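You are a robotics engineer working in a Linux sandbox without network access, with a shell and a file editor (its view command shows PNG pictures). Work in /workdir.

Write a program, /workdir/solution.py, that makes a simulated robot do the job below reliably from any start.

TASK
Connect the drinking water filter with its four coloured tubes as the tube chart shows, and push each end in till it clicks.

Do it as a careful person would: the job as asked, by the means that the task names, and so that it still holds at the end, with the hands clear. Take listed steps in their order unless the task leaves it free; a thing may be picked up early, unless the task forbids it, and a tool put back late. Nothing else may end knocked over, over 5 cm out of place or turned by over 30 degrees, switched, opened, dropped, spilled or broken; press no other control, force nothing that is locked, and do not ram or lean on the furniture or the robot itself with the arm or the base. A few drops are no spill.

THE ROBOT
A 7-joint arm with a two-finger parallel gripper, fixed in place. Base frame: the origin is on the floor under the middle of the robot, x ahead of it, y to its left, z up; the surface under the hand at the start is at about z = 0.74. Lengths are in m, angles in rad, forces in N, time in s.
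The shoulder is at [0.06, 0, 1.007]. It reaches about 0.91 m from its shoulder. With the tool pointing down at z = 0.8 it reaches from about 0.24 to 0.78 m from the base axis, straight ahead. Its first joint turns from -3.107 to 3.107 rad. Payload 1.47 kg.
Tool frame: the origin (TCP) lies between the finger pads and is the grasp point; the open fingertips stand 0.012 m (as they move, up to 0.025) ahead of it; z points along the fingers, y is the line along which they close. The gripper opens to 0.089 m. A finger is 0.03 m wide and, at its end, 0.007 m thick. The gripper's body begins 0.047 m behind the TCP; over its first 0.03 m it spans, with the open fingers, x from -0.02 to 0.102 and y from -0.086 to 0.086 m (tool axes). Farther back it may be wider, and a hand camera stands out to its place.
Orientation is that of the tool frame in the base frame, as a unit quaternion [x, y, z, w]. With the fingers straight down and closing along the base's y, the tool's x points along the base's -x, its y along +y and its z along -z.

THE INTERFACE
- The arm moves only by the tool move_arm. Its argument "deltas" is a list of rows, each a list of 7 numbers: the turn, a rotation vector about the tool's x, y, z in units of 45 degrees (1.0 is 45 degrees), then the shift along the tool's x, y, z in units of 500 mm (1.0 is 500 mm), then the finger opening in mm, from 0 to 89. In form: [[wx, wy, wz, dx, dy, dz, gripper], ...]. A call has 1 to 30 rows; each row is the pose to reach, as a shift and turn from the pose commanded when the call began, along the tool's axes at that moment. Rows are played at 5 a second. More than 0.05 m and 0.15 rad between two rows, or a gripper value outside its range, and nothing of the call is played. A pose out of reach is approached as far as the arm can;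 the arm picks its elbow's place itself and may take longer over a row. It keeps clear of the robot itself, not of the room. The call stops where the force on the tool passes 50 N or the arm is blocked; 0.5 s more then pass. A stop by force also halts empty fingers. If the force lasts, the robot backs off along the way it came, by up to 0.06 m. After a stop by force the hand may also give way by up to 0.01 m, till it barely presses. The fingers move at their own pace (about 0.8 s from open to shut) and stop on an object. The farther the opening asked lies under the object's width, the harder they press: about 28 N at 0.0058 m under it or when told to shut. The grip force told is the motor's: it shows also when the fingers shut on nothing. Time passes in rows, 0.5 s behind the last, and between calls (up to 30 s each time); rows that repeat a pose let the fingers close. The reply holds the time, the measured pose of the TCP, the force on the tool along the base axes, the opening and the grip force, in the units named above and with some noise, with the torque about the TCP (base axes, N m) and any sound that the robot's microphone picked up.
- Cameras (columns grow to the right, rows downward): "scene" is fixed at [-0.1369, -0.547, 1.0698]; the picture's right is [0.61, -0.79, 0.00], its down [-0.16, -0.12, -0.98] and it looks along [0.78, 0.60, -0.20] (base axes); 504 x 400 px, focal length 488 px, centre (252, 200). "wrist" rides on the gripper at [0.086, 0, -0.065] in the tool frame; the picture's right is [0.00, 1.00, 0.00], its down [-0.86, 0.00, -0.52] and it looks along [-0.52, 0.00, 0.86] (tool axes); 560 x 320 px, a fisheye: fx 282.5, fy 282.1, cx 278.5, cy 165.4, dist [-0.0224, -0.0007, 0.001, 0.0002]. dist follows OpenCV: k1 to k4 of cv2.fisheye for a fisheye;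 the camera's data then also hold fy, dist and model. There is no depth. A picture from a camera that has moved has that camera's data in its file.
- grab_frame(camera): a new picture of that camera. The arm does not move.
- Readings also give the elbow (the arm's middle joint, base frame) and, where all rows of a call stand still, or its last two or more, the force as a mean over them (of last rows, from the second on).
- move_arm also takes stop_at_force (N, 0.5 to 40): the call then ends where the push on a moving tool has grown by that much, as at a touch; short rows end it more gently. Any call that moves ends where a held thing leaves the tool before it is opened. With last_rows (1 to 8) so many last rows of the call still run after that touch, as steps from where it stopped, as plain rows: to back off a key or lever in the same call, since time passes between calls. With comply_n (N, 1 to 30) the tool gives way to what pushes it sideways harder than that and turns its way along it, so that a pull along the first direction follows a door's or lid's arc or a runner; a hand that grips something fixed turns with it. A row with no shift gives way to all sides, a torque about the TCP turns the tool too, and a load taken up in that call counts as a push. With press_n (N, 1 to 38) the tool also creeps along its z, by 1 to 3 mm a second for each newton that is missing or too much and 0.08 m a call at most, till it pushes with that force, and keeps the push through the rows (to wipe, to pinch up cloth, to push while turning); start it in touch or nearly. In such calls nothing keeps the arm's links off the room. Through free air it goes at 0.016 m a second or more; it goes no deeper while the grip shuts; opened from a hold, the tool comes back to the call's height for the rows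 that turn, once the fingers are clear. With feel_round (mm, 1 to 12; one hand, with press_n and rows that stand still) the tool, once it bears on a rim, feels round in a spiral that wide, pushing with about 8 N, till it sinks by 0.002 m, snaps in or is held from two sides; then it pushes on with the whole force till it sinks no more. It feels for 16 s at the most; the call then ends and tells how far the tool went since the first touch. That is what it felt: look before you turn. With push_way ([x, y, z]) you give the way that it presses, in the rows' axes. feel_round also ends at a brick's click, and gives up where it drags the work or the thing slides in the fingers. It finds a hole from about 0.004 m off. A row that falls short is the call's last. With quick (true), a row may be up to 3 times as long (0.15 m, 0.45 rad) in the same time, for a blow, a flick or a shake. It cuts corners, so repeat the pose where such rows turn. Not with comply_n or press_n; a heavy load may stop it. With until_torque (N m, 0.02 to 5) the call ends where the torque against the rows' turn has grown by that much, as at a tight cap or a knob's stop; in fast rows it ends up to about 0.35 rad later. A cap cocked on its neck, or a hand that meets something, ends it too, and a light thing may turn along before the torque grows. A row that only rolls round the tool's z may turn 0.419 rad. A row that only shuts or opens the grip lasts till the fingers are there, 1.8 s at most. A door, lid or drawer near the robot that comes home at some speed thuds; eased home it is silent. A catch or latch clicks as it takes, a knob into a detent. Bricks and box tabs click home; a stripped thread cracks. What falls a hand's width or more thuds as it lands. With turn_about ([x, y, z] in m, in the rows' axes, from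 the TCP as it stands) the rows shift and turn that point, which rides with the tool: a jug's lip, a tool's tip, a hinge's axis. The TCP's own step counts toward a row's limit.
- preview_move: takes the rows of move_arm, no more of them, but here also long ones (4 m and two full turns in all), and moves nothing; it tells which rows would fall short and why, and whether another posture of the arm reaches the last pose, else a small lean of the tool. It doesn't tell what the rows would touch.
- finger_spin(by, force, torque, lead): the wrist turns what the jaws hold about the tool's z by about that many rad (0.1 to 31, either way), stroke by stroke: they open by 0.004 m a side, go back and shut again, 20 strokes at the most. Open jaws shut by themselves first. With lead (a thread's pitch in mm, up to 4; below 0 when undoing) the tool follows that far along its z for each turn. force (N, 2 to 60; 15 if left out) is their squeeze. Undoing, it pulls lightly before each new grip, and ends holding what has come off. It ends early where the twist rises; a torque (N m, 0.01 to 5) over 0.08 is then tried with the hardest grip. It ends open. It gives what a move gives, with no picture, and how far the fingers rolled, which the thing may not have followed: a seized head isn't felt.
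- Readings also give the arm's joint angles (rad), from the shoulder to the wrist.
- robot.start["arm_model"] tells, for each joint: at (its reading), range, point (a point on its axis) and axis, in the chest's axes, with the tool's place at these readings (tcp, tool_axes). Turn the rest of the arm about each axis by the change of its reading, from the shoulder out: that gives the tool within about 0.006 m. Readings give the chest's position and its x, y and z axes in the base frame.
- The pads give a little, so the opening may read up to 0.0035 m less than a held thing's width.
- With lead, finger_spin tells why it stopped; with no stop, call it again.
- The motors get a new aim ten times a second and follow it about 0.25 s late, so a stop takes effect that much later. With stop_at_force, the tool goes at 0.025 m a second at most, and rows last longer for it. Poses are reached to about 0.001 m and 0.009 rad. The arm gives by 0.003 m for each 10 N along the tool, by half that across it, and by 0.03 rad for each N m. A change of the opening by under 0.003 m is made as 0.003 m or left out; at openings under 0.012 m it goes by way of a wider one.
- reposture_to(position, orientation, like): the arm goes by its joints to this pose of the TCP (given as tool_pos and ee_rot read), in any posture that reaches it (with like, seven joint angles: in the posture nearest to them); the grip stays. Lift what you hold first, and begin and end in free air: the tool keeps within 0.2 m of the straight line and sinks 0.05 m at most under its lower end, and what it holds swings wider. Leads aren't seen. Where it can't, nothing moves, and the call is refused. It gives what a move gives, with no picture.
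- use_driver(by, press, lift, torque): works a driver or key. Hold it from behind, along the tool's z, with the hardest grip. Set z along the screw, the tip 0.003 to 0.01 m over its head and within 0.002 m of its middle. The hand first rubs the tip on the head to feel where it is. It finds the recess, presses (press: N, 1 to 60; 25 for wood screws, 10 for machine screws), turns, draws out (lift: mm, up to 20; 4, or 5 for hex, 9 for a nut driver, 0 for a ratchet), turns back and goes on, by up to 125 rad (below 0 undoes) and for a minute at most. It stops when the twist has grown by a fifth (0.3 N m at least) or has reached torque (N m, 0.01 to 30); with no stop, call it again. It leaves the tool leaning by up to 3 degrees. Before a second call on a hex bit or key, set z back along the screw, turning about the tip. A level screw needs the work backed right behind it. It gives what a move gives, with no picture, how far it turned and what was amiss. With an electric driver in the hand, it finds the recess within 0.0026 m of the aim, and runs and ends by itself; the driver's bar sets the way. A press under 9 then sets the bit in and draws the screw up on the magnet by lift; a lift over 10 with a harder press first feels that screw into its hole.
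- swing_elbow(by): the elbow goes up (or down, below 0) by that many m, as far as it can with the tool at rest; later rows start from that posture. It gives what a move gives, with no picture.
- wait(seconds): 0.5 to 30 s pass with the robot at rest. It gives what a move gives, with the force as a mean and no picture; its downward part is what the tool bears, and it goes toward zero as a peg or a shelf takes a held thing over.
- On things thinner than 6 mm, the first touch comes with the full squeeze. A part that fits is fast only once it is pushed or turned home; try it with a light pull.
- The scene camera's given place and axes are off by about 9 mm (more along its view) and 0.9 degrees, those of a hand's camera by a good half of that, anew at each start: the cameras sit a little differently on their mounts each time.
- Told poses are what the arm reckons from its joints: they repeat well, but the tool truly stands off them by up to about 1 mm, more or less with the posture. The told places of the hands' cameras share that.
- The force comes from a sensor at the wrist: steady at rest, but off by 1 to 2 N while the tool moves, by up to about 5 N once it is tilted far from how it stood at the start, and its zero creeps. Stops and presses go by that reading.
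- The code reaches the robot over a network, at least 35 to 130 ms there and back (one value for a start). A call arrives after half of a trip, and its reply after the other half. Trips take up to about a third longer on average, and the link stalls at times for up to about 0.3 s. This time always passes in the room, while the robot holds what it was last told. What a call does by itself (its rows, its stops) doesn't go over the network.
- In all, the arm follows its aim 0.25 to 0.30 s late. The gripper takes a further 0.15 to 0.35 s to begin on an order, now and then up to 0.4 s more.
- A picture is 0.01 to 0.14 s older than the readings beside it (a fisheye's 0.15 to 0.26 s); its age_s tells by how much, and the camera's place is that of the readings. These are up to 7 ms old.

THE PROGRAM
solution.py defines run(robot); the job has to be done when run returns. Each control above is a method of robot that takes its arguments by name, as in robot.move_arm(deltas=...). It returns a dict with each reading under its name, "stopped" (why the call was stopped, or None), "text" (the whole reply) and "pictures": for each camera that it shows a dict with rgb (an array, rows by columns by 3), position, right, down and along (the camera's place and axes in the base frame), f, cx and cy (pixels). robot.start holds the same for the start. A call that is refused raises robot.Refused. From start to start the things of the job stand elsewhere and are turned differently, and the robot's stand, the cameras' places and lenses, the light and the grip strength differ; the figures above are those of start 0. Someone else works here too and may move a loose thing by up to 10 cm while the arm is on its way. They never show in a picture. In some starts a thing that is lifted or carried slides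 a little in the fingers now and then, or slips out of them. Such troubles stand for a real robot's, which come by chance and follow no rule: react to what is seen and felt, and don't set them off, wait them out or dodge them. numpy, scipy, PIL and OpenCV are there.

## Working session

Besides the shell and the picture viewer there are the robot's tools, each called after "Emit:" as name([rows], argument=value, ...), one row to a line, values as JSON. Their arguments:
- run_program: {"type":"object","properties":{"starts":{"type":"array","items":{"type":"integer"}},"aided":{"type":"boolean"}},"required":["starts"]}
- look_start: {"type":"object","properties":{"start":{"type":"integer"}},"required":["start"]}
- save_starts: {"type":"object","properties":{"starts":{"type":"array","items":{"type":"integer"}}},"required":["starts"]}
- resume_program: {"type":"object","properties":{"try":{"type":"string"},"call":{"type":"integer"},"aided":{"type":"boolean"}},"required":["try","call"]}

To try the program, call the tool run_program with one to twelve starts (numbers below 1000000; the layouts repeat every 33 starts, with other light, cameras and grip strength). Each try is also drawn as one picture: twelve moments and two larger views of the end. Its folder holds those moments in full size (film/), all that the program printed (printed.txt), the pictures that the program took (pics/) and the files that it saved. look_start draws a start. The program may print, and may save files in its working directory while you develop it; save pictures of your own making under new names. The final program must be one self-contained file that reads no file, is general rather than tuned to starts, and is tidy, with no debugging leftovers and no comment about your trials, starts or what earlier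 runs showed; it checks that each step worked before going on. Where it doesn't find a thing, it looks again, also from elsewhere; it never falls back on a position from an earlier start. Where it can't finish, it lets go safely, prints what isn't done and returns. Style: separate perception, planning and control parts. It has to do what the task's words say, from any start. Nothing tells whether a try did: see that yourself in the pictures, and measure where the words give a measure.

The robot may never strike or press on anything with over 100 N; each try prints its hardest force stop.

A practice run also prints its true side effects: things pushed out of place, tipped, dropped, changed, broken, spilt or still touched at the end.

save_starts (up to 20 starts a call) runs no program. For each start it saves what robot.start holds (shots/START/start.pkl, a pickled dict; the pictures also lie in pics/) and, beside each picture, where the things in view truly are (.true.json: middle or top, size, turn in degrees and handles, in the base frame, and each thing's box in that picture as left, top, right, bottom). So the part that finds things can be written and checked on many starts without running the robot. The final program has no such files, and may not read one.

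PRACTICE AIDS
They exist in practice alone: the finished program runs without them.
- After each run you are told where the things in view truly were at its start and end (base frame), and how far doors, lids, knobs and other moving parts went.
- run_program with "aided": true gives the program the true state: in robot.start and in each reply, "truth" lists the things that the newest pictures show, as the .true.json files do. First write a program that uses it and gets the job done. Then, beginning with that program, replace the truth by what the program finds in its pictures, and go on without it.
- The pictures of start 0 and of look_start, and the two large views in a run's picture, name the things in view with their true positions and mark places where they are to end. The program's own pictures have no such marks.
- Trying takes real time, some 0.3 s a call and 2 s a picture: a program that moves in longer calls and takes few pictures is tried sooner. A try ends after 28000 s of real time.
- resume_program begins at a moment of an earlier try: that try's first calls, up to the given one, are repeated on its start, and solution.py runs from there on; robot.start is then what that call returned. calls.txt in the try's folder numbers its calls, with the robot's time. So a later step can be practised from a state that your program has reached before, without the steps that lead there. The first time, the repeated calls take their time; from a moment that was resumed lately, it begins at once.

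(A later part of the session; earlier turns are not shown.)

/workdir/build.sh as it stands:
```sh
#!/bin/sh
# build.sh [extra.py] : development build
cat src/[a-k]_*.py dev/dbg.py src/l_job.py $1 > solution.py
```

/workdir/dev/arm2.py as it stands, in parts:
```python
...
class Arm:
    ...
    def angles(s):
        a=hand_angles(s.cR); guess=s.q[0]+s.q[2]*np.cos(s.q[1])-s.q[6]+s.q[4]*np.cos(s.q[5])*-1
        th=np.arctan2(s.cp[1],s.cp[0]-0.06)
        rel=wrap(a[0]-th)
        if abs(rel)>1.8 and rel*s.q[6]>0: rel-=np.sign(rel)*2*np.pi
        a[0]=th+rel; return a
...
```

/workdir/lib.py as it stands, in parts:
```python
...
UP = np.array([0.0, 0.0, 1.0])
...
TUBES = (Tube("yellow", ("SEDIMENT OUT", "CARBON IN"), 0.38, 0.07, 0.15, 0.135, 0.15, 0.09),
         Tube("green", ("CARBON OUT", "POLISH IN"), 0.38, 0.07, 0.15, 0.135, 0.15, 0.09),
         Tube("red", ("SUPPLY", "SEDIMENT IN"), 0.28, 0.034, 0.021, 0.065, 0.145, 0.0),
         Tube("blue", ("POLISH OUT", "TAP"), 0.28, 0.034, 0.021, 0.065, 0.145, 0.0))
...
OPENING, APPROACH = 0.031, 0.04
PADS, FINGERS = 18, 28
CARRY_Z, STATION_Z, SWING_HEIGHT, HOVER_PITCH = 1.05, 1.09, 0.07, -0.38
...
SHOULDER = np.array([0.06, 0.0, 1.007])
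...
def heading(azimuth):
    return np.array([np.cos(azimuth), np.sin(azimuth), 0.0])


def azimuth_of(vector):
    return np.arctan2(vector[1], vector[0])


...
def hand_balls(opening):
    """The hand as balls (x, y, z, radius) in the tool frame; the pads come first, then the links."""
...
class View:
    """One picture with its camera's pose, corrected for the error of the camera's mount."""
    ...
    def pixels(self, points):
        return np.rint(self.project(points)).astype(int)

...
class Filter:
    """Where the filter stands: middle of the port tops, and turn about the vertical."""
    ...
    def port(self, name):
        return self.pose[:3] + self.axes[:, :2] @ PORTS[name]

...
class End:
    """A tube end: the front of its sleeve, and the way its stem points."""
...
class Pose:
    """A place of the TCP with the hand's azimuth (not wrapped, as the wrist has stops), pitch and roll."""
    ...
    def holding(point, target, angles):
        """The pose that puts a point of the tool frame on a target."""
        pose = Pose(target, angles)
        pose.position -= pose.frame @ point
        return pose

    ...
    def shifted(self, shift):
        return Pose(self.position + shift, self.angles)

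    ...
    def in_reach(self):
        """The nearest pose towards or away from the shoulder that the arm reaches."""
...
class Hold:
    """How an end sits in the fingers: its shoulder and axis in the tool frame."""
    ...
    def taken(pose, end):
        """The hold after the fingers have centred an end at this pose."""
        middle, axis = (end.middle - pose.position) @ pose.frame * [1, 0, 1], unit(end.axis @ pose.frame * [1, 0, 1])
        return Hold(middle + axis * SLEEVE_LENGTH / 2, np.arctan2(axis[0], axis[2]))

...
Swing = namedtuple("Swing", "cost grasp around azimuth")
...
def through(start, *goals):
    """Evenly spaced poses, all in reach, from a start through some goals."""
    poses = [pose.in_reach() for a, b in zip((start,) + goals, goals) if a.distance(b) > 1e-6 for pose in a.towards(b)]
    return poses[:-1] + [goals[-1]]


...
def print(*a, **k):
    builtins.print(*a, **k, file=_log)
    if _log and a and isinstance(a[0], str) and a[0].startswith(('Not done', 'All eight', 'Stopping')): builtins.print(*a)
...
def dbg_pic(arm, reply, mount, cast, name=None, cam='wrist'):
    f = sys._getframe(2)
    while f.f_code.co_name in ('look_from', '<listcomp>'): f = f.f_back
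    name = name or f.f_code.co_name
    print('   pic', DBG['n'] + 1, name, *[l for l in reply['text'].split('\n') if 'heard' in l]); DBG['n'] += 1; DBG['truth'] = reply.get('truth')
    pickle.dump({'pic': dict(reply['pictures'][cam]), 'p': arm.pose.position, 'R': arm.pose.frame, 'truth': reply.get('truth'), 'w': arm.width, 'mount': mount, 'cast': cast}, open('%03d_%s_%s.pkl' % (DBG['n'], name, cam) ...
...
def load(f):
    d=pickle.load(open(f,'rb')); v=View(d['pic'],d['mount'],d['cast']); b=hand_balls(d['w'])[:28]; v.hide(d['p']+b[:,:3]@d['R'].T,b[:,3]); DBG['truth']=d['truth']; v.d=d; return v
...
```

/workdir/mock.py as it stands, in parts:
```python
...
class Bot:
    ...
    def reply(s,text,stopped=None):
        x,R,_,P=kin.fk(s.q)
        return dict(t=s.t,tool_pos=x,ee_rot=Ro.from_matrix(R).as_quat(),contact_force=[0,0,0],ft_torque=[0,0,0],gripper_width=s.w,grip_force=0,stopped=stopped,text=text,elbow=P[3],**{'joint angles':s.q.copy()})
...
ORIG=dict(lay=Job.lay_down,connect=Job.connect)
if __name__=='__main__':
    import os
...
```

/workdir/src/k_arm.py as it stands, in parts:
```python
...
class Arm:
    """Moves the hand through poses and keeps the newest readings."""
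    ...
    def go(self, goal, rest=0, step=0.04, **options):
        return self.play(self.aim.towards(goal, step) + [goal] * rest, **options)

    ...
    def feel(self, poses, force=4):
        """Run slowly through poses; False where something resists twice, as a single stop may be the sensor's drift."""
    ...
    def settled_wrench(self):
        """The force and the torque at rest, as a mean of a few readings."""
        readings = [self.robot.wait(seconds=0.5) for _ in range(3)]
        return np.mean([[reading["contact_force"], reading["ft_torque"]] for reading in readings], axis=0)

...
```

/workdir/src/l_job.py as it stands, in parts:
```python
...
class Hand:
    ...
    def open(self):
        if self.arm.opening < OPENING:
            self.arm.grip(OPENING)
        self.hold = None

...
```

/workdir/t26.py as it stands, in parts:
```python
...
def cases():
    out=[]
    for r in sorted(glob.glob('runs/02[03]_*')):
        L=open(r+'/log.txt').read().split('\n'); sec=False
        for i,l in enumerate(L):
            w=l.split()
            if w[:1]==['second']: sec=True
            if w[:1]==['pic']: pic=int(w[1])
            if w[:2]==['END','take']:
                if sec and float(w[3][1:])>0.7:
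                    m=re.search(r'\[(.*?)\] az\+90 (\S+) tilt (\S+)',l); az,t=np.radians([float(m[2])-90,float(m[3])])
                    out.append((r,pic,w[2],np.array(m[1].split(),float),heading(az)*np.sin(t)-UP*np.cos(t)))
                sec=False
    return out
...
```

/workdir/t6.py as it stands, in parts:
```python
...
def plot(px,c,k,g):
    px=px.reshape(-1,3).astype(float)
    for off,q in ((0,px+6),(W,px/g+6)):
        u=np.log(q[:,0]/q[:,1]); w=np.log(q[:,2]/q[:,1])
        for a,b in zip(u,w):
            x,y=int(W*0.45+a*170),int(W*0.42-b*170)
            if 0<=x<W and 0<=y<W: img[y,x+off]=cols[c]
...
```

```bash
cd /workdir && cat > dev/e11.py <<'E'

def run(robot):
    arm = Arm(robot)
    def snap(tag):
        for cam in ('scene', 'wrist'):
            dbg_pic(arm, robot.grab_frame(camera=cam), np.zeros(6), np.ones(3), tag, cam)
        builtins.print(tag, arm.pose.position.round(3), np.degrees(arm.pose.angles).round(), arm.settled_wrench().round(2).tolist())
    snap('stuck')
    for tag, p, a in (('b1', [0.4804, 0.0099, 0.9141], [-105, -64, 0]), ('b2', [0.4331, 0.0876, 0.9143], [-135, -64, 0]), ('b3', [0.4508, 0.124, 0.9085], [-149, -62, -2]),
                      ('up', [0.4508, 0.124, 1.0], [-149, -45, 0]), ('u2', [0.46, 0.02, 1.0], [-120, -40, 0])):
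        arm.go(Pose(p, np.radians(a)), step=0.02, rest=2)
        snap(tag)
E
sh build.sh dev/e11.py
```

```text
(no output)
```

Emit:
resume_program(try="024_start20", call=157, aided=true)

```text
start 20: the program ran to its end; ended at 380 s after 35 calls; force stops 0; side effects: purifier green tube b is still touched; purifier green tube is still touched; picture: runs/025_start20/film.png
truly, at the start (base frame, m): red tube middle [0.511, -0.292, 0.744]; red tube end middle [0.412, -0.272, 0.747], turned -88.0 degrees; red tube end middle [0.413, -0.316, 0.747], turned -89.0 degrees; yellow tube middle [0.566, 0.318, 0.744]; yellow tube end middle [0.436, 0.319, 0.747], turned -80.0 degrees; yellow tube end middle [0.443, 0.276, 0.747], turned -82.0 degrees; green tube middle [0.465, -0.206, 0.753]; green tube end middle [0.381, -0.149, 0.747], turned -61.0 degrees; green tube end middle [0.402, -0.188, 0.747], turned -60.0 degrees; blue tube middle [0.659, 0.373, 0.747]; blue tube end middle [0.564, 0.347, 0.753], turned -61.0 degrees; blue tube end middle [0.574, 0.32, 0.748], turned -69.0 degrees; drinking water filter middle [0.586, 0.001, 0.778], turned -89.0 degrees; tube chart middle [0.84, -0.008, 0.873], turned -83.0 degrees
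truly, at the end (base frame, m): red tube middle [0.511, -0.291, 0.744]; red tube end middle [0.412, -0.272, 0.747], turned -88.0 degrees; red tube end middle [0.413, -0.316, 0.747], turned -89.0 degrees; yellow tube middle [0.587, -0.013, 0.912]; yellow tube end middle [0.658, -0.124, 0.822], turned -1.0 degrees; yellow tube end middle [0.568, 0.12, 0.822], turned -96.0 degrees; green tube middle [0.466, 0.064, 0.971]; green tube end middle [0.496, 0.114, 0.823], turned 176.0 degrees; green tube end middle [0.464, 0.029, 0.968], turned 178.0 degrees; blue tube middle [0.636, 0.361, 0.759]; blue tube end middle [0.541, 0.346, 0.747], turned -75.0 degrees; blue tube end middle [0.541, 0.367, 0.749], turned -118.0 degrees; drinking water filter middle [0.577, -0.004, 0.778], turned -86.0 degrees; tube chart middle [0.84, -0.008, 0.873], turned -83.0 degrees
stuck [ 0.512 -0.033  0.913] [-105.  -65.   -1.] [[-1.63, 3.37, -0.67], [-0.16, 0.0, 0.0]]
b1 [0.48  0.007 0.914] [-104.  -64.    1.] [[-1.37, -2.13, 1.5], [-0.05, -0.03, -0.07]]
b2 [0.434 0.086 0.914] [-135.  -64.    0.] [[-2.0, -1.43, 1.13], [-0.03, 0.03, 0.02]]
b3 [0.451 0.122 0.909] [-149.  -62.   -2.] [[-2.17, -1.33, 1.13], [-0.01, 0.02, 0.04]]
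up [0.451 0.122 0.999] [-149.  -45.   -0.] [[-0.23, -1.87, -9.1], [-0.05, 0.21, -0.03]]
u2 [0.459 0.019 0.999] [-120.  -40.    0.] [[-0.13, 4.0, -7.7], [-0.13, 0.04, 0.0]]
```

```bash
cd /workdir && python - <<'E'
import pickle,glob,cv2,numpy as np
fs=sorted(glob.glob('runs/025_start20/*.pkl'))
ims=[]
for s,w in zip(fs[::2],fs[1::2]):
    a=pickle.load(open(s,'rb'))['pic']['rgb']; b=pickle.load(open(w,'rb'))['pic']['rgb']
    ims.append((a,b))
from lib import *
rows=[]
for (a,b),s in zip(ims,fs[::2]):
    v=View(pickle.load(open(s,'rb'))['pic']); u=v.pixels(np.array([0.49,0.06,0.89]))
    c=a[max(u[1]-80,0):u[1]+80,u[0]-90:u[0]+90]; c=cv2.resize(c,(360,320),interpolation=cv2.INTER_CUBIC)
    rows.append(np.hstack([c,b]))
M=np.vstack([np.hstack(rows[i:i+2]) for i in (0,2,4)])
cv2.imwrite('viz/a.png',M[...,::-1])
E
```

```text
(no output)
```

View /workdir/viz/a.png

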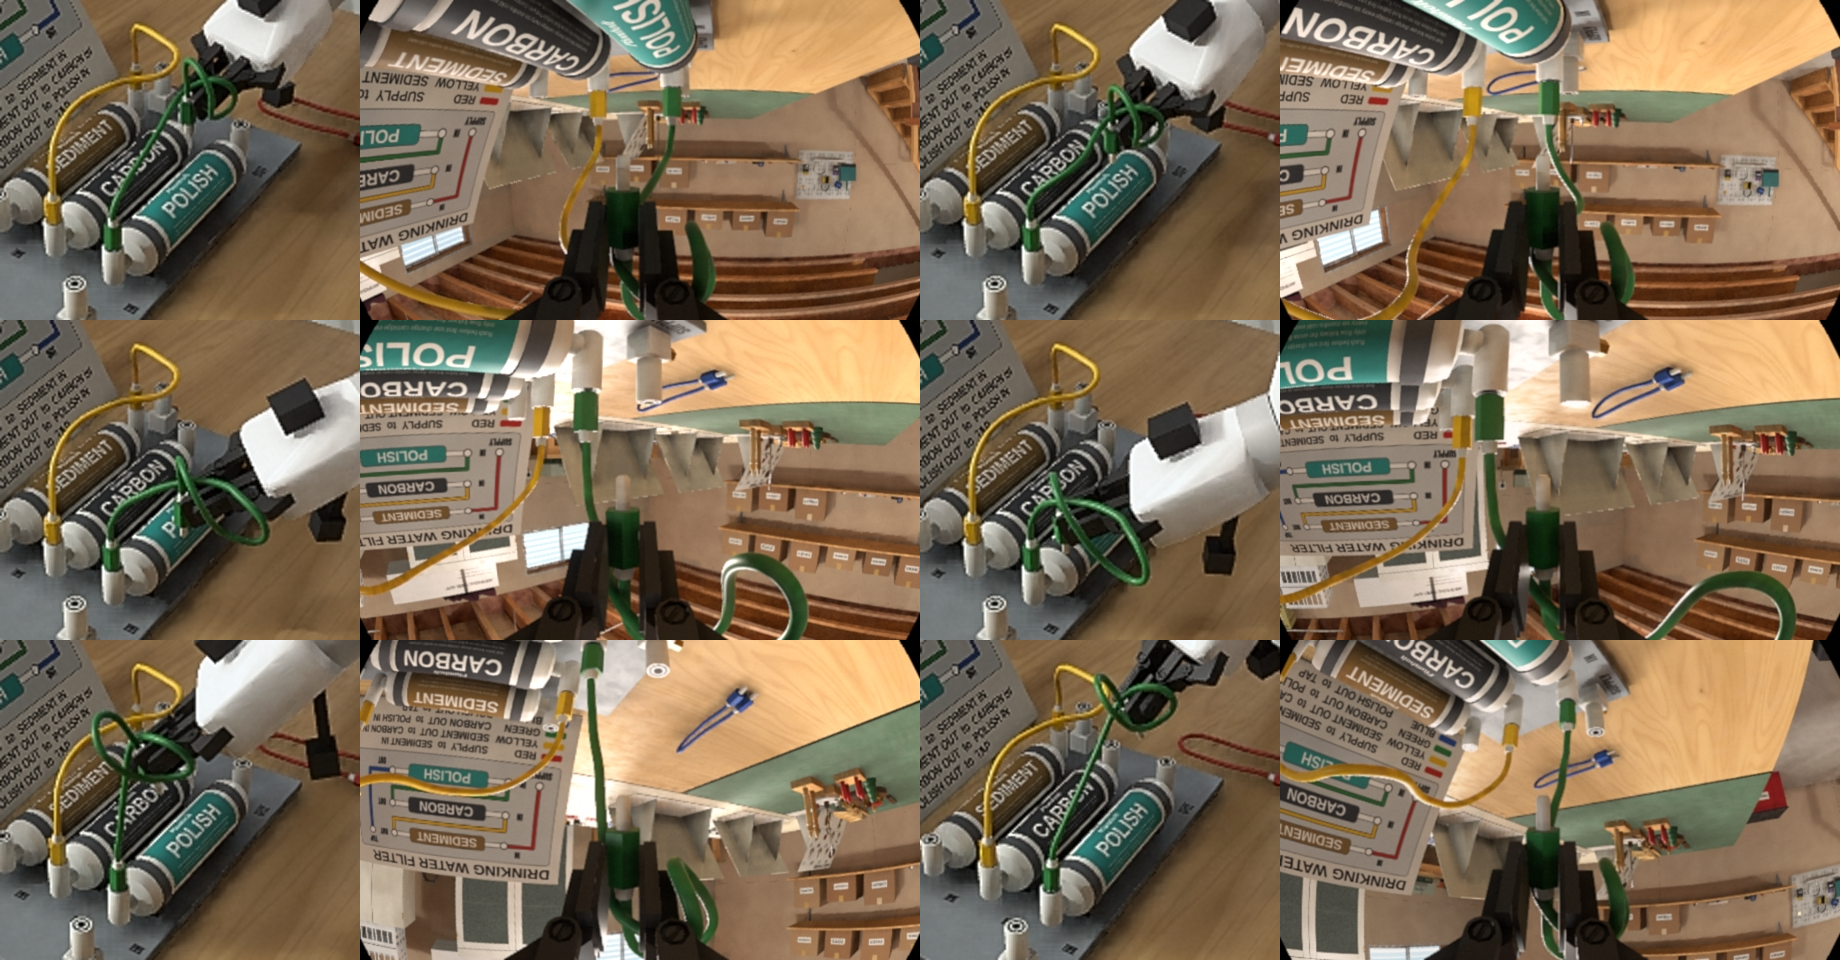

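```bash
cd /workdir && sh mklib.sh && cat > hv.py <<'E'
import pickle,sys,numpy as np,matplotlib; matplotlib.use('Agg'); import matplotlib.pyplot as plt
from lib import *
def show(axs,st,col,pose,title=''):
    s=pickle.load(open(st,'rb')); sh,ax,c=s['hanging'][col]; F=Filter(s['pose'])
    B=hand_balls(OPENING)
    L=lambda p:(np.asarray(p)-pose.position)@pose.frame
    plug=[F.port(p) for t in TUBES if t.colour==col for p in t.ports if p in s['plugged']][0]
    for a,(i,j,k) in zip(axs,((1,0,2),(0,2,1),(1,2,0))):
        for b in B: a.add_patch(plt.Circle((b[i],b[j]),b[3],fc='0.7',alpha=.35))
        q=L(c); a.scatter(q[:,i],q[:,j],c=q[:,k],s=4,cmap='jet',vmin=-.08,vmax=.08)
        e=L([sh+ax*.016,sh-ax*.025]); a.plot(e[:,i],e[:,j],'k',lw=4); e=L([plug,plug+UP*.03]); a.plot(e[:,i],e[:,j],'m',lw=5)
        a.set_aspect('equal'); a.set_xlim(-.15,.15); a.set_ylim(*((-.15,.15) if j==0 else (.1,-.2))); a.set_title(title+' '+'xyz'[i]+'xyz'[j],fontsize=9); a.tick_params(labelsize=6)
if __name__=='__main__':
    f,axs=plt.subplots(1,3,figsize=(15,5))
    show(axs,'runs/024_start20/state06.pk','green',Pose([0.4376,0.1179,0.7836],np.radians([-148,-11,-16])))
    plt.tight_layout(); plt.savefig('viz/a.png',dpi=90)
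E
python hv.py
```

```text
Traceback (most recent call last):
  File "/workdir/hv.py", line 1, in <module>
    import pickle,sys,numpy as np,matplotlib; matplotlib.use('Agg'); import matplotlib.pyplot as plt
    ^^^^^^^^^^^^^^^^^^^^^^^^^^^^^^^^^^^^^^^^
ModuleNotFoundError: No module named 'matplotlib'
```

View /workdir/viz/a.png

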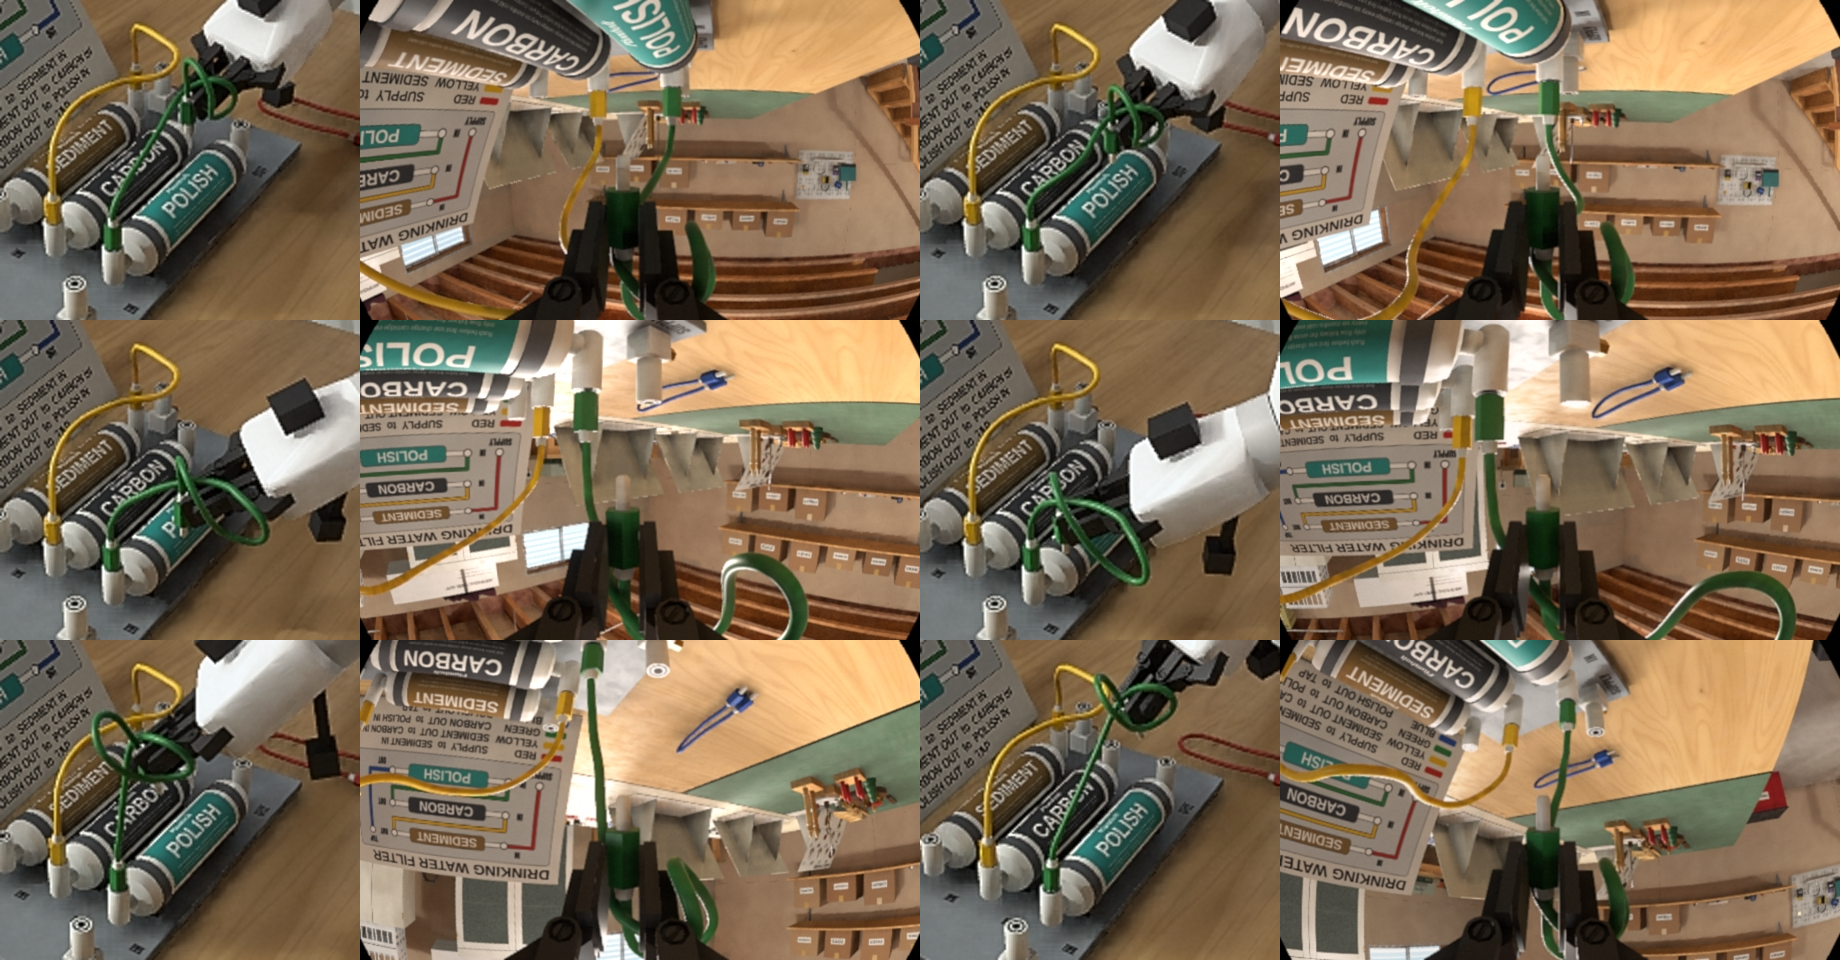

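```bash
cd /workdir && cat > hv.py <<'E'
import pickle,sys,re,glob,numpy as np
from lib import *
def seconds(run):
    """(state file, colour, grasp pose, text, outcome) of each second grasp"""
    L=open(run+'/log.txt').read().split('\n'); st=0; out=[]
    for i,l in enumerate(L):
        if l.startswith(' STATE'): st=int(l.split()[1])
        if l.startswith(' second'):
            port=re.match(r' second ([A-Z ]+) ',l)[1]; col=[t.colour for t in TUBES if port in t.ports][0]; pose=None; res=''; stops=0
            for m in L[i+1:]:
                g=re.match(r'\s+t=[\d.]+ \[(.*?)\] \[(.*?)\].* w ([\d.]+)',m)
                if g and pose is None and float(g[3])<0.022: pose=Pose(np.array(g[1].split(),float),np.radians(np.array(g[2].split(),float)))
                if g and pose is not None and 'stopped' in m: stops+=1
                if ' tube: ' in m: res=m.split(': ')[1]; break
                if m.startswith(' aim'): res='ok'; break
            out.append((run+'/state%02d.pk'%st,col,pose,l,res,stops))
    return out
def panel(st,col,pose,title='',S=1000):
    s=pickle.load(open(st,'rb')); sh,ax,c=s['hanging'][col]; F=Filter(s['pose']); B=hand_balls(OPENING)
    L=lambda p:(np.asarray(p)-pose.position)@pose.frame
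    plug=[F.port(p) for t in TUBES if t.colour==col for p in t.ports if p in s['plugged']][0]; ims=[]
    for (i,j,k) in ((1,0,2),(0,2,1)):
        im=np.full((280,280,3),255,np.uint8); P=lambda q:(int(140+S*q[i]),int(140-S*q[j]) if j==0 else int(190+S*q[j]))
        for b in B[:FINGERS+(0 if j==0 else 20)]: cv2.circle(im,P(b),int(S*b[3]),(205,205,205),-1)
        q=L(c); C=cv2.applyColorMap(np.clip((q[:,k]+.08)/.16*255,0,255).astype(np.uint8)[:,None],cv2.COLORMAP_JET)[:,0]
        for p,cc in zip(q,C): cv2.circle(im,P(p),1,cc.tolist(),-1)
        e=L([sh+ax*.016,sh-ax*.025]); cv2.line(im,P(e[0]),P(e[1]),(0,0,0),4); e=L([plug,plug+UP*.03]); cv2.line(im,P(e[0]),P(e[1]),(255,0,255),5)
        ims.append(im)
    im=np.hstack(ims); cv2.putText(im,title,(3,12),0,0.42,(0,0,160),1); cv2.rectangle(im,(0,0),(559,279),(0,0,0),1); return im
def sheet(ims,n=3):
    while len(ims)%n: ims.append(ims[0]*0)
    cv2.imwrite('viz/a.png',np.vstack([np.hstack(ims[i:i+n]) for i in range(0,len(ims),n)]))
if __name__=='__main__':
    ims=[]
    for run in sorted(sum([glob.glob('runs/%s_*'%r) for r in sys.argv[1:]],[])):
        for st,col,pose,l,res,stops in seconds(run):
            if col in('green','yellow'):
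                w=l.split(); gc=float(re.search(r'[\d.]+ ([\d.]+) lean',l)[1])
                if gc>3.5 or res!='ok' or stops>0:
                    print(run[5:],col[0],re.sub(' +',' ',l[8:]),'|',res[:22],stops)
                    if pose and gc>3.5: ims.append(panel(st,col,pose,run[5:]+' '+col[0]+' '+res[:14]+' '+str(stops)+' '+re.sub(' +',' ',l[l.index('lean'):])))
    sheet(ims[:15])
E
python hv.py 023 024
```

```text
023_start15 g CARBON OUT 2.9 1.6 lean 25 [-146. -41. -0.] round 89 to -90 | the end is not where i 0
023_start16 y SEDIMENT OUT 1.2 0.1 lean 32 [35. 3. -6.] round -133 to -165 | the end is not where i 0
023_start20 g CARBON OUT 6.2 5.0 lean 60 [-148. -10. -24.] round 99 to -98 | it is caught on the wa 4
023_start22 y SEDIMENT OUT 5.2 4.0 lean 60 [ 92. -13. -23.] round -144 to -150 | ok 0
023_start27 g CARBON OUT 4.5 3.9 lean 52 [-113. -36. 26.] round 61 to -90 | ok 0
023_start28 y SEDIMENT OUT 9.9 8.3 lean 60 [76. -8. 16.] round -169 to -158 | the end is not where i 0
023_start28 y SEDIMENT OUT 11.4 8.7 lean 45 [ 37. 2. -32.] round -204 to -150 | the end is not where i 0
024_start16 g CARBON OUT 10.5 9.6 lean 39 [-156. 14. 17.] round 89 to -98 | the end is not where i 0
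024_start16 g CARBON OUT 10.9 10.1 lean 52 [-156. -10. 21.] round 83 to -105 | ok 1
024_start20 g CARBON OUT 6.8 5.4 lean 68 [-148. -12. -17.] round 110 to -105 | it is caught on the wa 5
024_start20 g CARBON OUT 14.4 10.0 lean 25 [169. -2. -34.] round 69 to 150 | something is in the fi 0
024_start20 g CARBON OUT 12.2 7.6 lean 25 [135. -38. -43.] round 62 to 150 | the end is not where i 0
024_start20 g CARBON OUT 38.3 4.1 lean 39 [ 60. 5. -31.] round 101 to 120 | the end is not where i 0
024_start27 g CARBON OUT 11.6 8.7 lean 25 [175. -33. 8.] round 66 to 158 | the end is not where i 0
024_start27 g CARBON OUT 13.3 10.5 lean 25 [145. -37. 8.] round 75 to 158 | ok 0
024_start28 y SEDIMENT OUT 14.0 12.7 lean 52 [ 75. 18. -10.] round -153 to -158 | ok 0
```

View /workdir/viz/a.png

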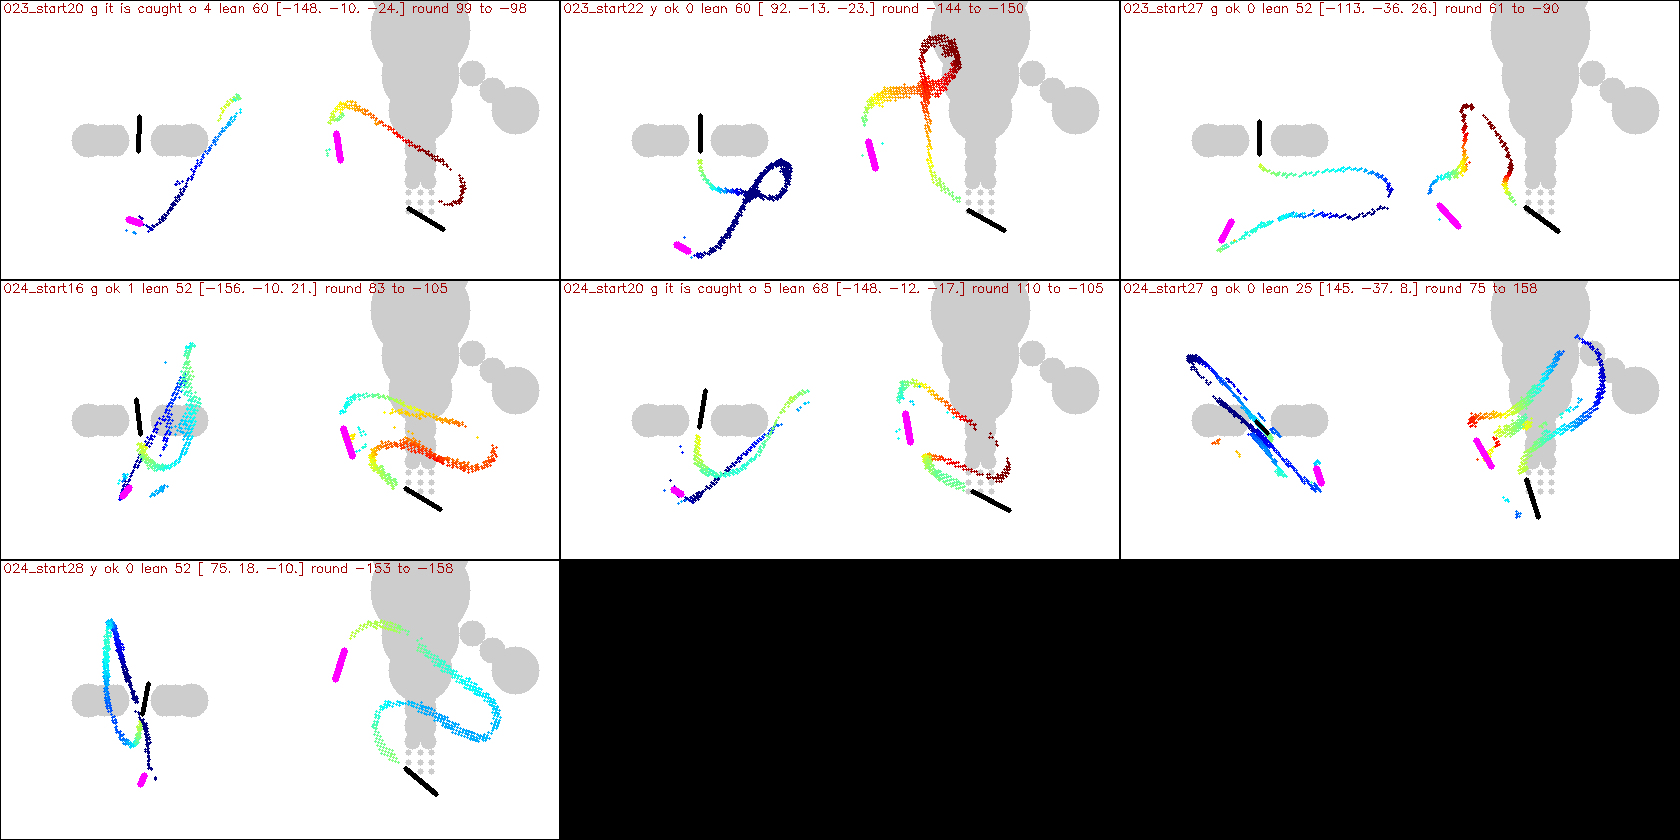

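```bash
cd /workdir && cat > dev/e11.py <<'E'

def wide_path(hold, start, plug, top, swing, wide):
    around, azimuth = swing.around, swing.azimuth
    begin = hold.end(start).middle - plug.shoulder
    radius, span = max(np.linalg.norm(begin[:2]), wide), np.linalg.norm(top - plug.shoulder)
    arc = np.sign(around) * max(abs(around) - 0.8 * np.arccos(min(radius / span, 1)), 0)
    points = [radius * heading(azimuth_of(begin) + angle) for angle in np.linspace(0, arc, 2 + int(abs(arc) / 0.2))]
    points = np.concatenate([points, np.linspace(points[-1], top - plug.shoulder, 13)[1:]])
    progress = np.cumsum([0, *np.linalg.norm(np.diff(points, axis=0), axis=1)])
    turned = np.unwrap(np.arctan2(points[:, 1], points[:, 0]))
    turned -= turned[0]
    azimuths = start.angles[0] + turned + (azimuth - start.angles[0] - turned[-1]) * progress / progress[-1]
    azimuths = np.clip(azimuths, *sorted((start.angles[0], azimuth)))
    poses = [start.shifted(UP * 0.02), start.shifted(UP * 0.03 + points[0] - begin * [1, 1, 0]).in_reach()]
    for point, angle, part in zip(plug.shoulder + points[:-1] + UP * SWING_HEIGHT, azimuths, np.clip(progress / 0.15, 0, 1)):
        beyond = max(np.cos(angle - azimuth_of(point - SHOULDER)), 0)
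        pitch = -hold.lean + beyond * (hold.lean + 0.1)
        poses.append(Pose.holding(hold.shoulder, point - UP * 0.09 * (1 - part), [angle, *((1 - part) * start.angles[1:] + [part * pitch, 0])]).in_reach())
    return poses + [Pose.holding(hold.shoulder, top + UP * SWING_HEIGHT, [azimuth, HOVER_PITCH])]

def run(robot):
    arm = Arm(robot); arm.pose.angles[0] = arm.aim.angles[0] = np.radians(-148)
    def snap(tag):
        for cam in ('scene', 'wrist'):
            dbg_pic(arm, robot.grab_frame(camera=cam), np.zeros(6), np.ones(3), tag, cam)
        builtins.print(tag, arm.pose.position.round(3), np.degrees(arm.pose.angles).round(), arm.settled_wrench().round(1).tolist()[0], arm.reply['joint angles'])
    F = Filter([0.5868, 0.0018, 0.8165, 0.0175])
    end = End([0.4241, 0.1215, 0.7565], np.sin(1.007) * heading(np.radians(-166)) - np.cos(1.007) * UP)
    hold = Hold.taken(arm.pose, end)
    path = through(arm.aim, *wide_path(hold, arm.aim, End(F.port('POLISH IN'), -UP), F.port('CARBON OUT'), Swing(0, None, np.radians(110), np.radians(-105)), 0.19))
    for k, part in enumerate(np.array_split(np.arange(len(path)), 6)):
        ok = arm.feel([path[i] for i in part], 5)
        snap('s%d' % k)
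        if not ok: builtins.print('caught'); break
E
sh build.sh dev/e11.py; cat > sw.py <<'E'
import pickle,glob,cv2,sys,numpy as np
from lib import *
fs=sorted(glob.glob('runs/%s*/*.pkl'%sys.argv[1])); rows=[]
for s,w in zip(fs[::2],fs[1::2]):
    p=pickle.load(open(s,'rb'))['pic']; a=p['rgb']; b=pickle.load(open(w,'rb'))['pic']['rgb']
    u=View(p).pixels(np.array([float(x) for x in sys.argv[2:5]])); c=a[max(u[1]-80,0):u[1]+80,max(u[0]-100,0):u[0]+100]
    rows.append(np.hstack([cv2.resize(c,(350,280),interpolation=cv2.INTER_CUBIC),cv2.resize(b,(490,280))]))
while len(rows)%2: rows.append(rows[0]*0)
cv2.imwrite('viz/a.png',np.vstack([np.hstack(rows[i:i+2]) for i in range(0,len(rows),2)])[...,::-1])
E
```

```text
(no output)
```

Emit:
resume_program(try="024_start20", call=152, aided=true)

```text
start 20: the program ran to its end; ended at 379 s after 36 calls; force stops 0; side effects: purifier green tube b is still touched; picture: runs/026_start20/film.png
truly, at the start (base frame, m): red tube middle [0.511, -0.292, 0.744]; red tube end middle [0.412, -0.272, 0.747], turned -88.0 degrees; red tube end middle [0.413, -0.316, 0.747], turned -89.0 degrees; yellow tube middle [0.566, 0.318, 0.744]; yellow tube end middle [0.436, 0.319, 0.747], turned -80.0 degrees; yellow tube end middle [0.443, 0.276, 0.747], turned -82.0 degrees; green tube middle [0.465, -0.206, 0.753]; green tube end middle [0.381, -0.149, 0.747], turned -61.0 degrees; green tube end middle [0.402, -0.188, 0.747], turned -60.0 degrees; blue tube middle [0.659, 0.373, 0.747]; blue tube end middle [0.564, 0.347, 0.753], turned -61.0 degrees; blue tube end middle [0.574, 0.32, 0.748], turned -69.0 degrees; drinking water filter middle [0.586, 0.001, 0.778], turned -89.0 degrees; tube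 chart middle [0.84, -0.008, 0.873], turned -83.0 degrees
truly, at the end (base frame, m): red tube middle [0.511, -0.291, 0.744]; red tube end middle [0.412, -0.272, 0.747], turned -88.0 degrees; red tube end middle [0.413, -0.316, 0.747], turned -89.0 degrees; yellow tube middle [0.597, -0.008, 0.913]; yellow tube end middle [0.661, -0.123, 0.822], turned -5.0 degrees; yellow tube end middle [0.583, 0.125, 0.822], turned -98.0 degrees; green tube middle [0.515, 0.0, 0.908]; green tube end middle [0.511, 0.123, 0.823], turned 162.0 degrees; green tube end middle [0.591, -0.119, 0.89], turned -172.0 degrees; blue tube middle [0.636, 0.361, 0.759]; blue tube end middle [0.541, 0.346, 0.747], turned -75.0 degrees; blue tube end middle [0.541, 0.367, 0.749], turned -118.0 degrees; drinking water filter middle [0.586, 0.001, 0.778], turned -89.0 degrees; tube chart middle [0.84, -0.008, 0.873], turned -83.0 degrees
s0 [0.333 0.091 0.847] [-145.  -21.  -14.] [-0.6, -0.6, 0.2] [0.244, -0.567, -0.119, 3.004, 0.604, 0.579, 2.126]
s1 [0.362 0.029 0.883] [-136.  -43.   -7.] [-0.8, -0.9, 0.3] [0.227, -0.731, -0.557, 3.035, 0.677, 0.559, 1.517]
s2 [ 0.379 -0.036  0.912] [-126.  -63.   -1.] [-1.2, -1.1, 0.8] [0.379, -0.709, -1.152, 2.841, 0.677, 0.806, 1.026]
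s3 [ 0.503 -0.101  0.913] [-108.  -64.   -0.] [-1.3, -0.6, 1.1] [1.389, -0.717, -1.922, 2.131, 0.48, 1.082, 1.063]
s4 [ 0.574 -0.139  0.913] [-105.  -64.   -0.] [-1.4, -0.8, 1.0] [1.682, -0.908, -2.072, 1.74, 0.34, 1.206, 1.178]
s5 [ 0.59  -0.121  0.921] [-105.  -22.    0.] [-1.1, -0.1, 0.1] [1.969, -0.482, -2.197, 1.813, -0.002, 1.042, 1.546]
```

```bash
cd /workdir && python sw.py 026 0.45 0.04 0.87
```

```text
(no output)
```

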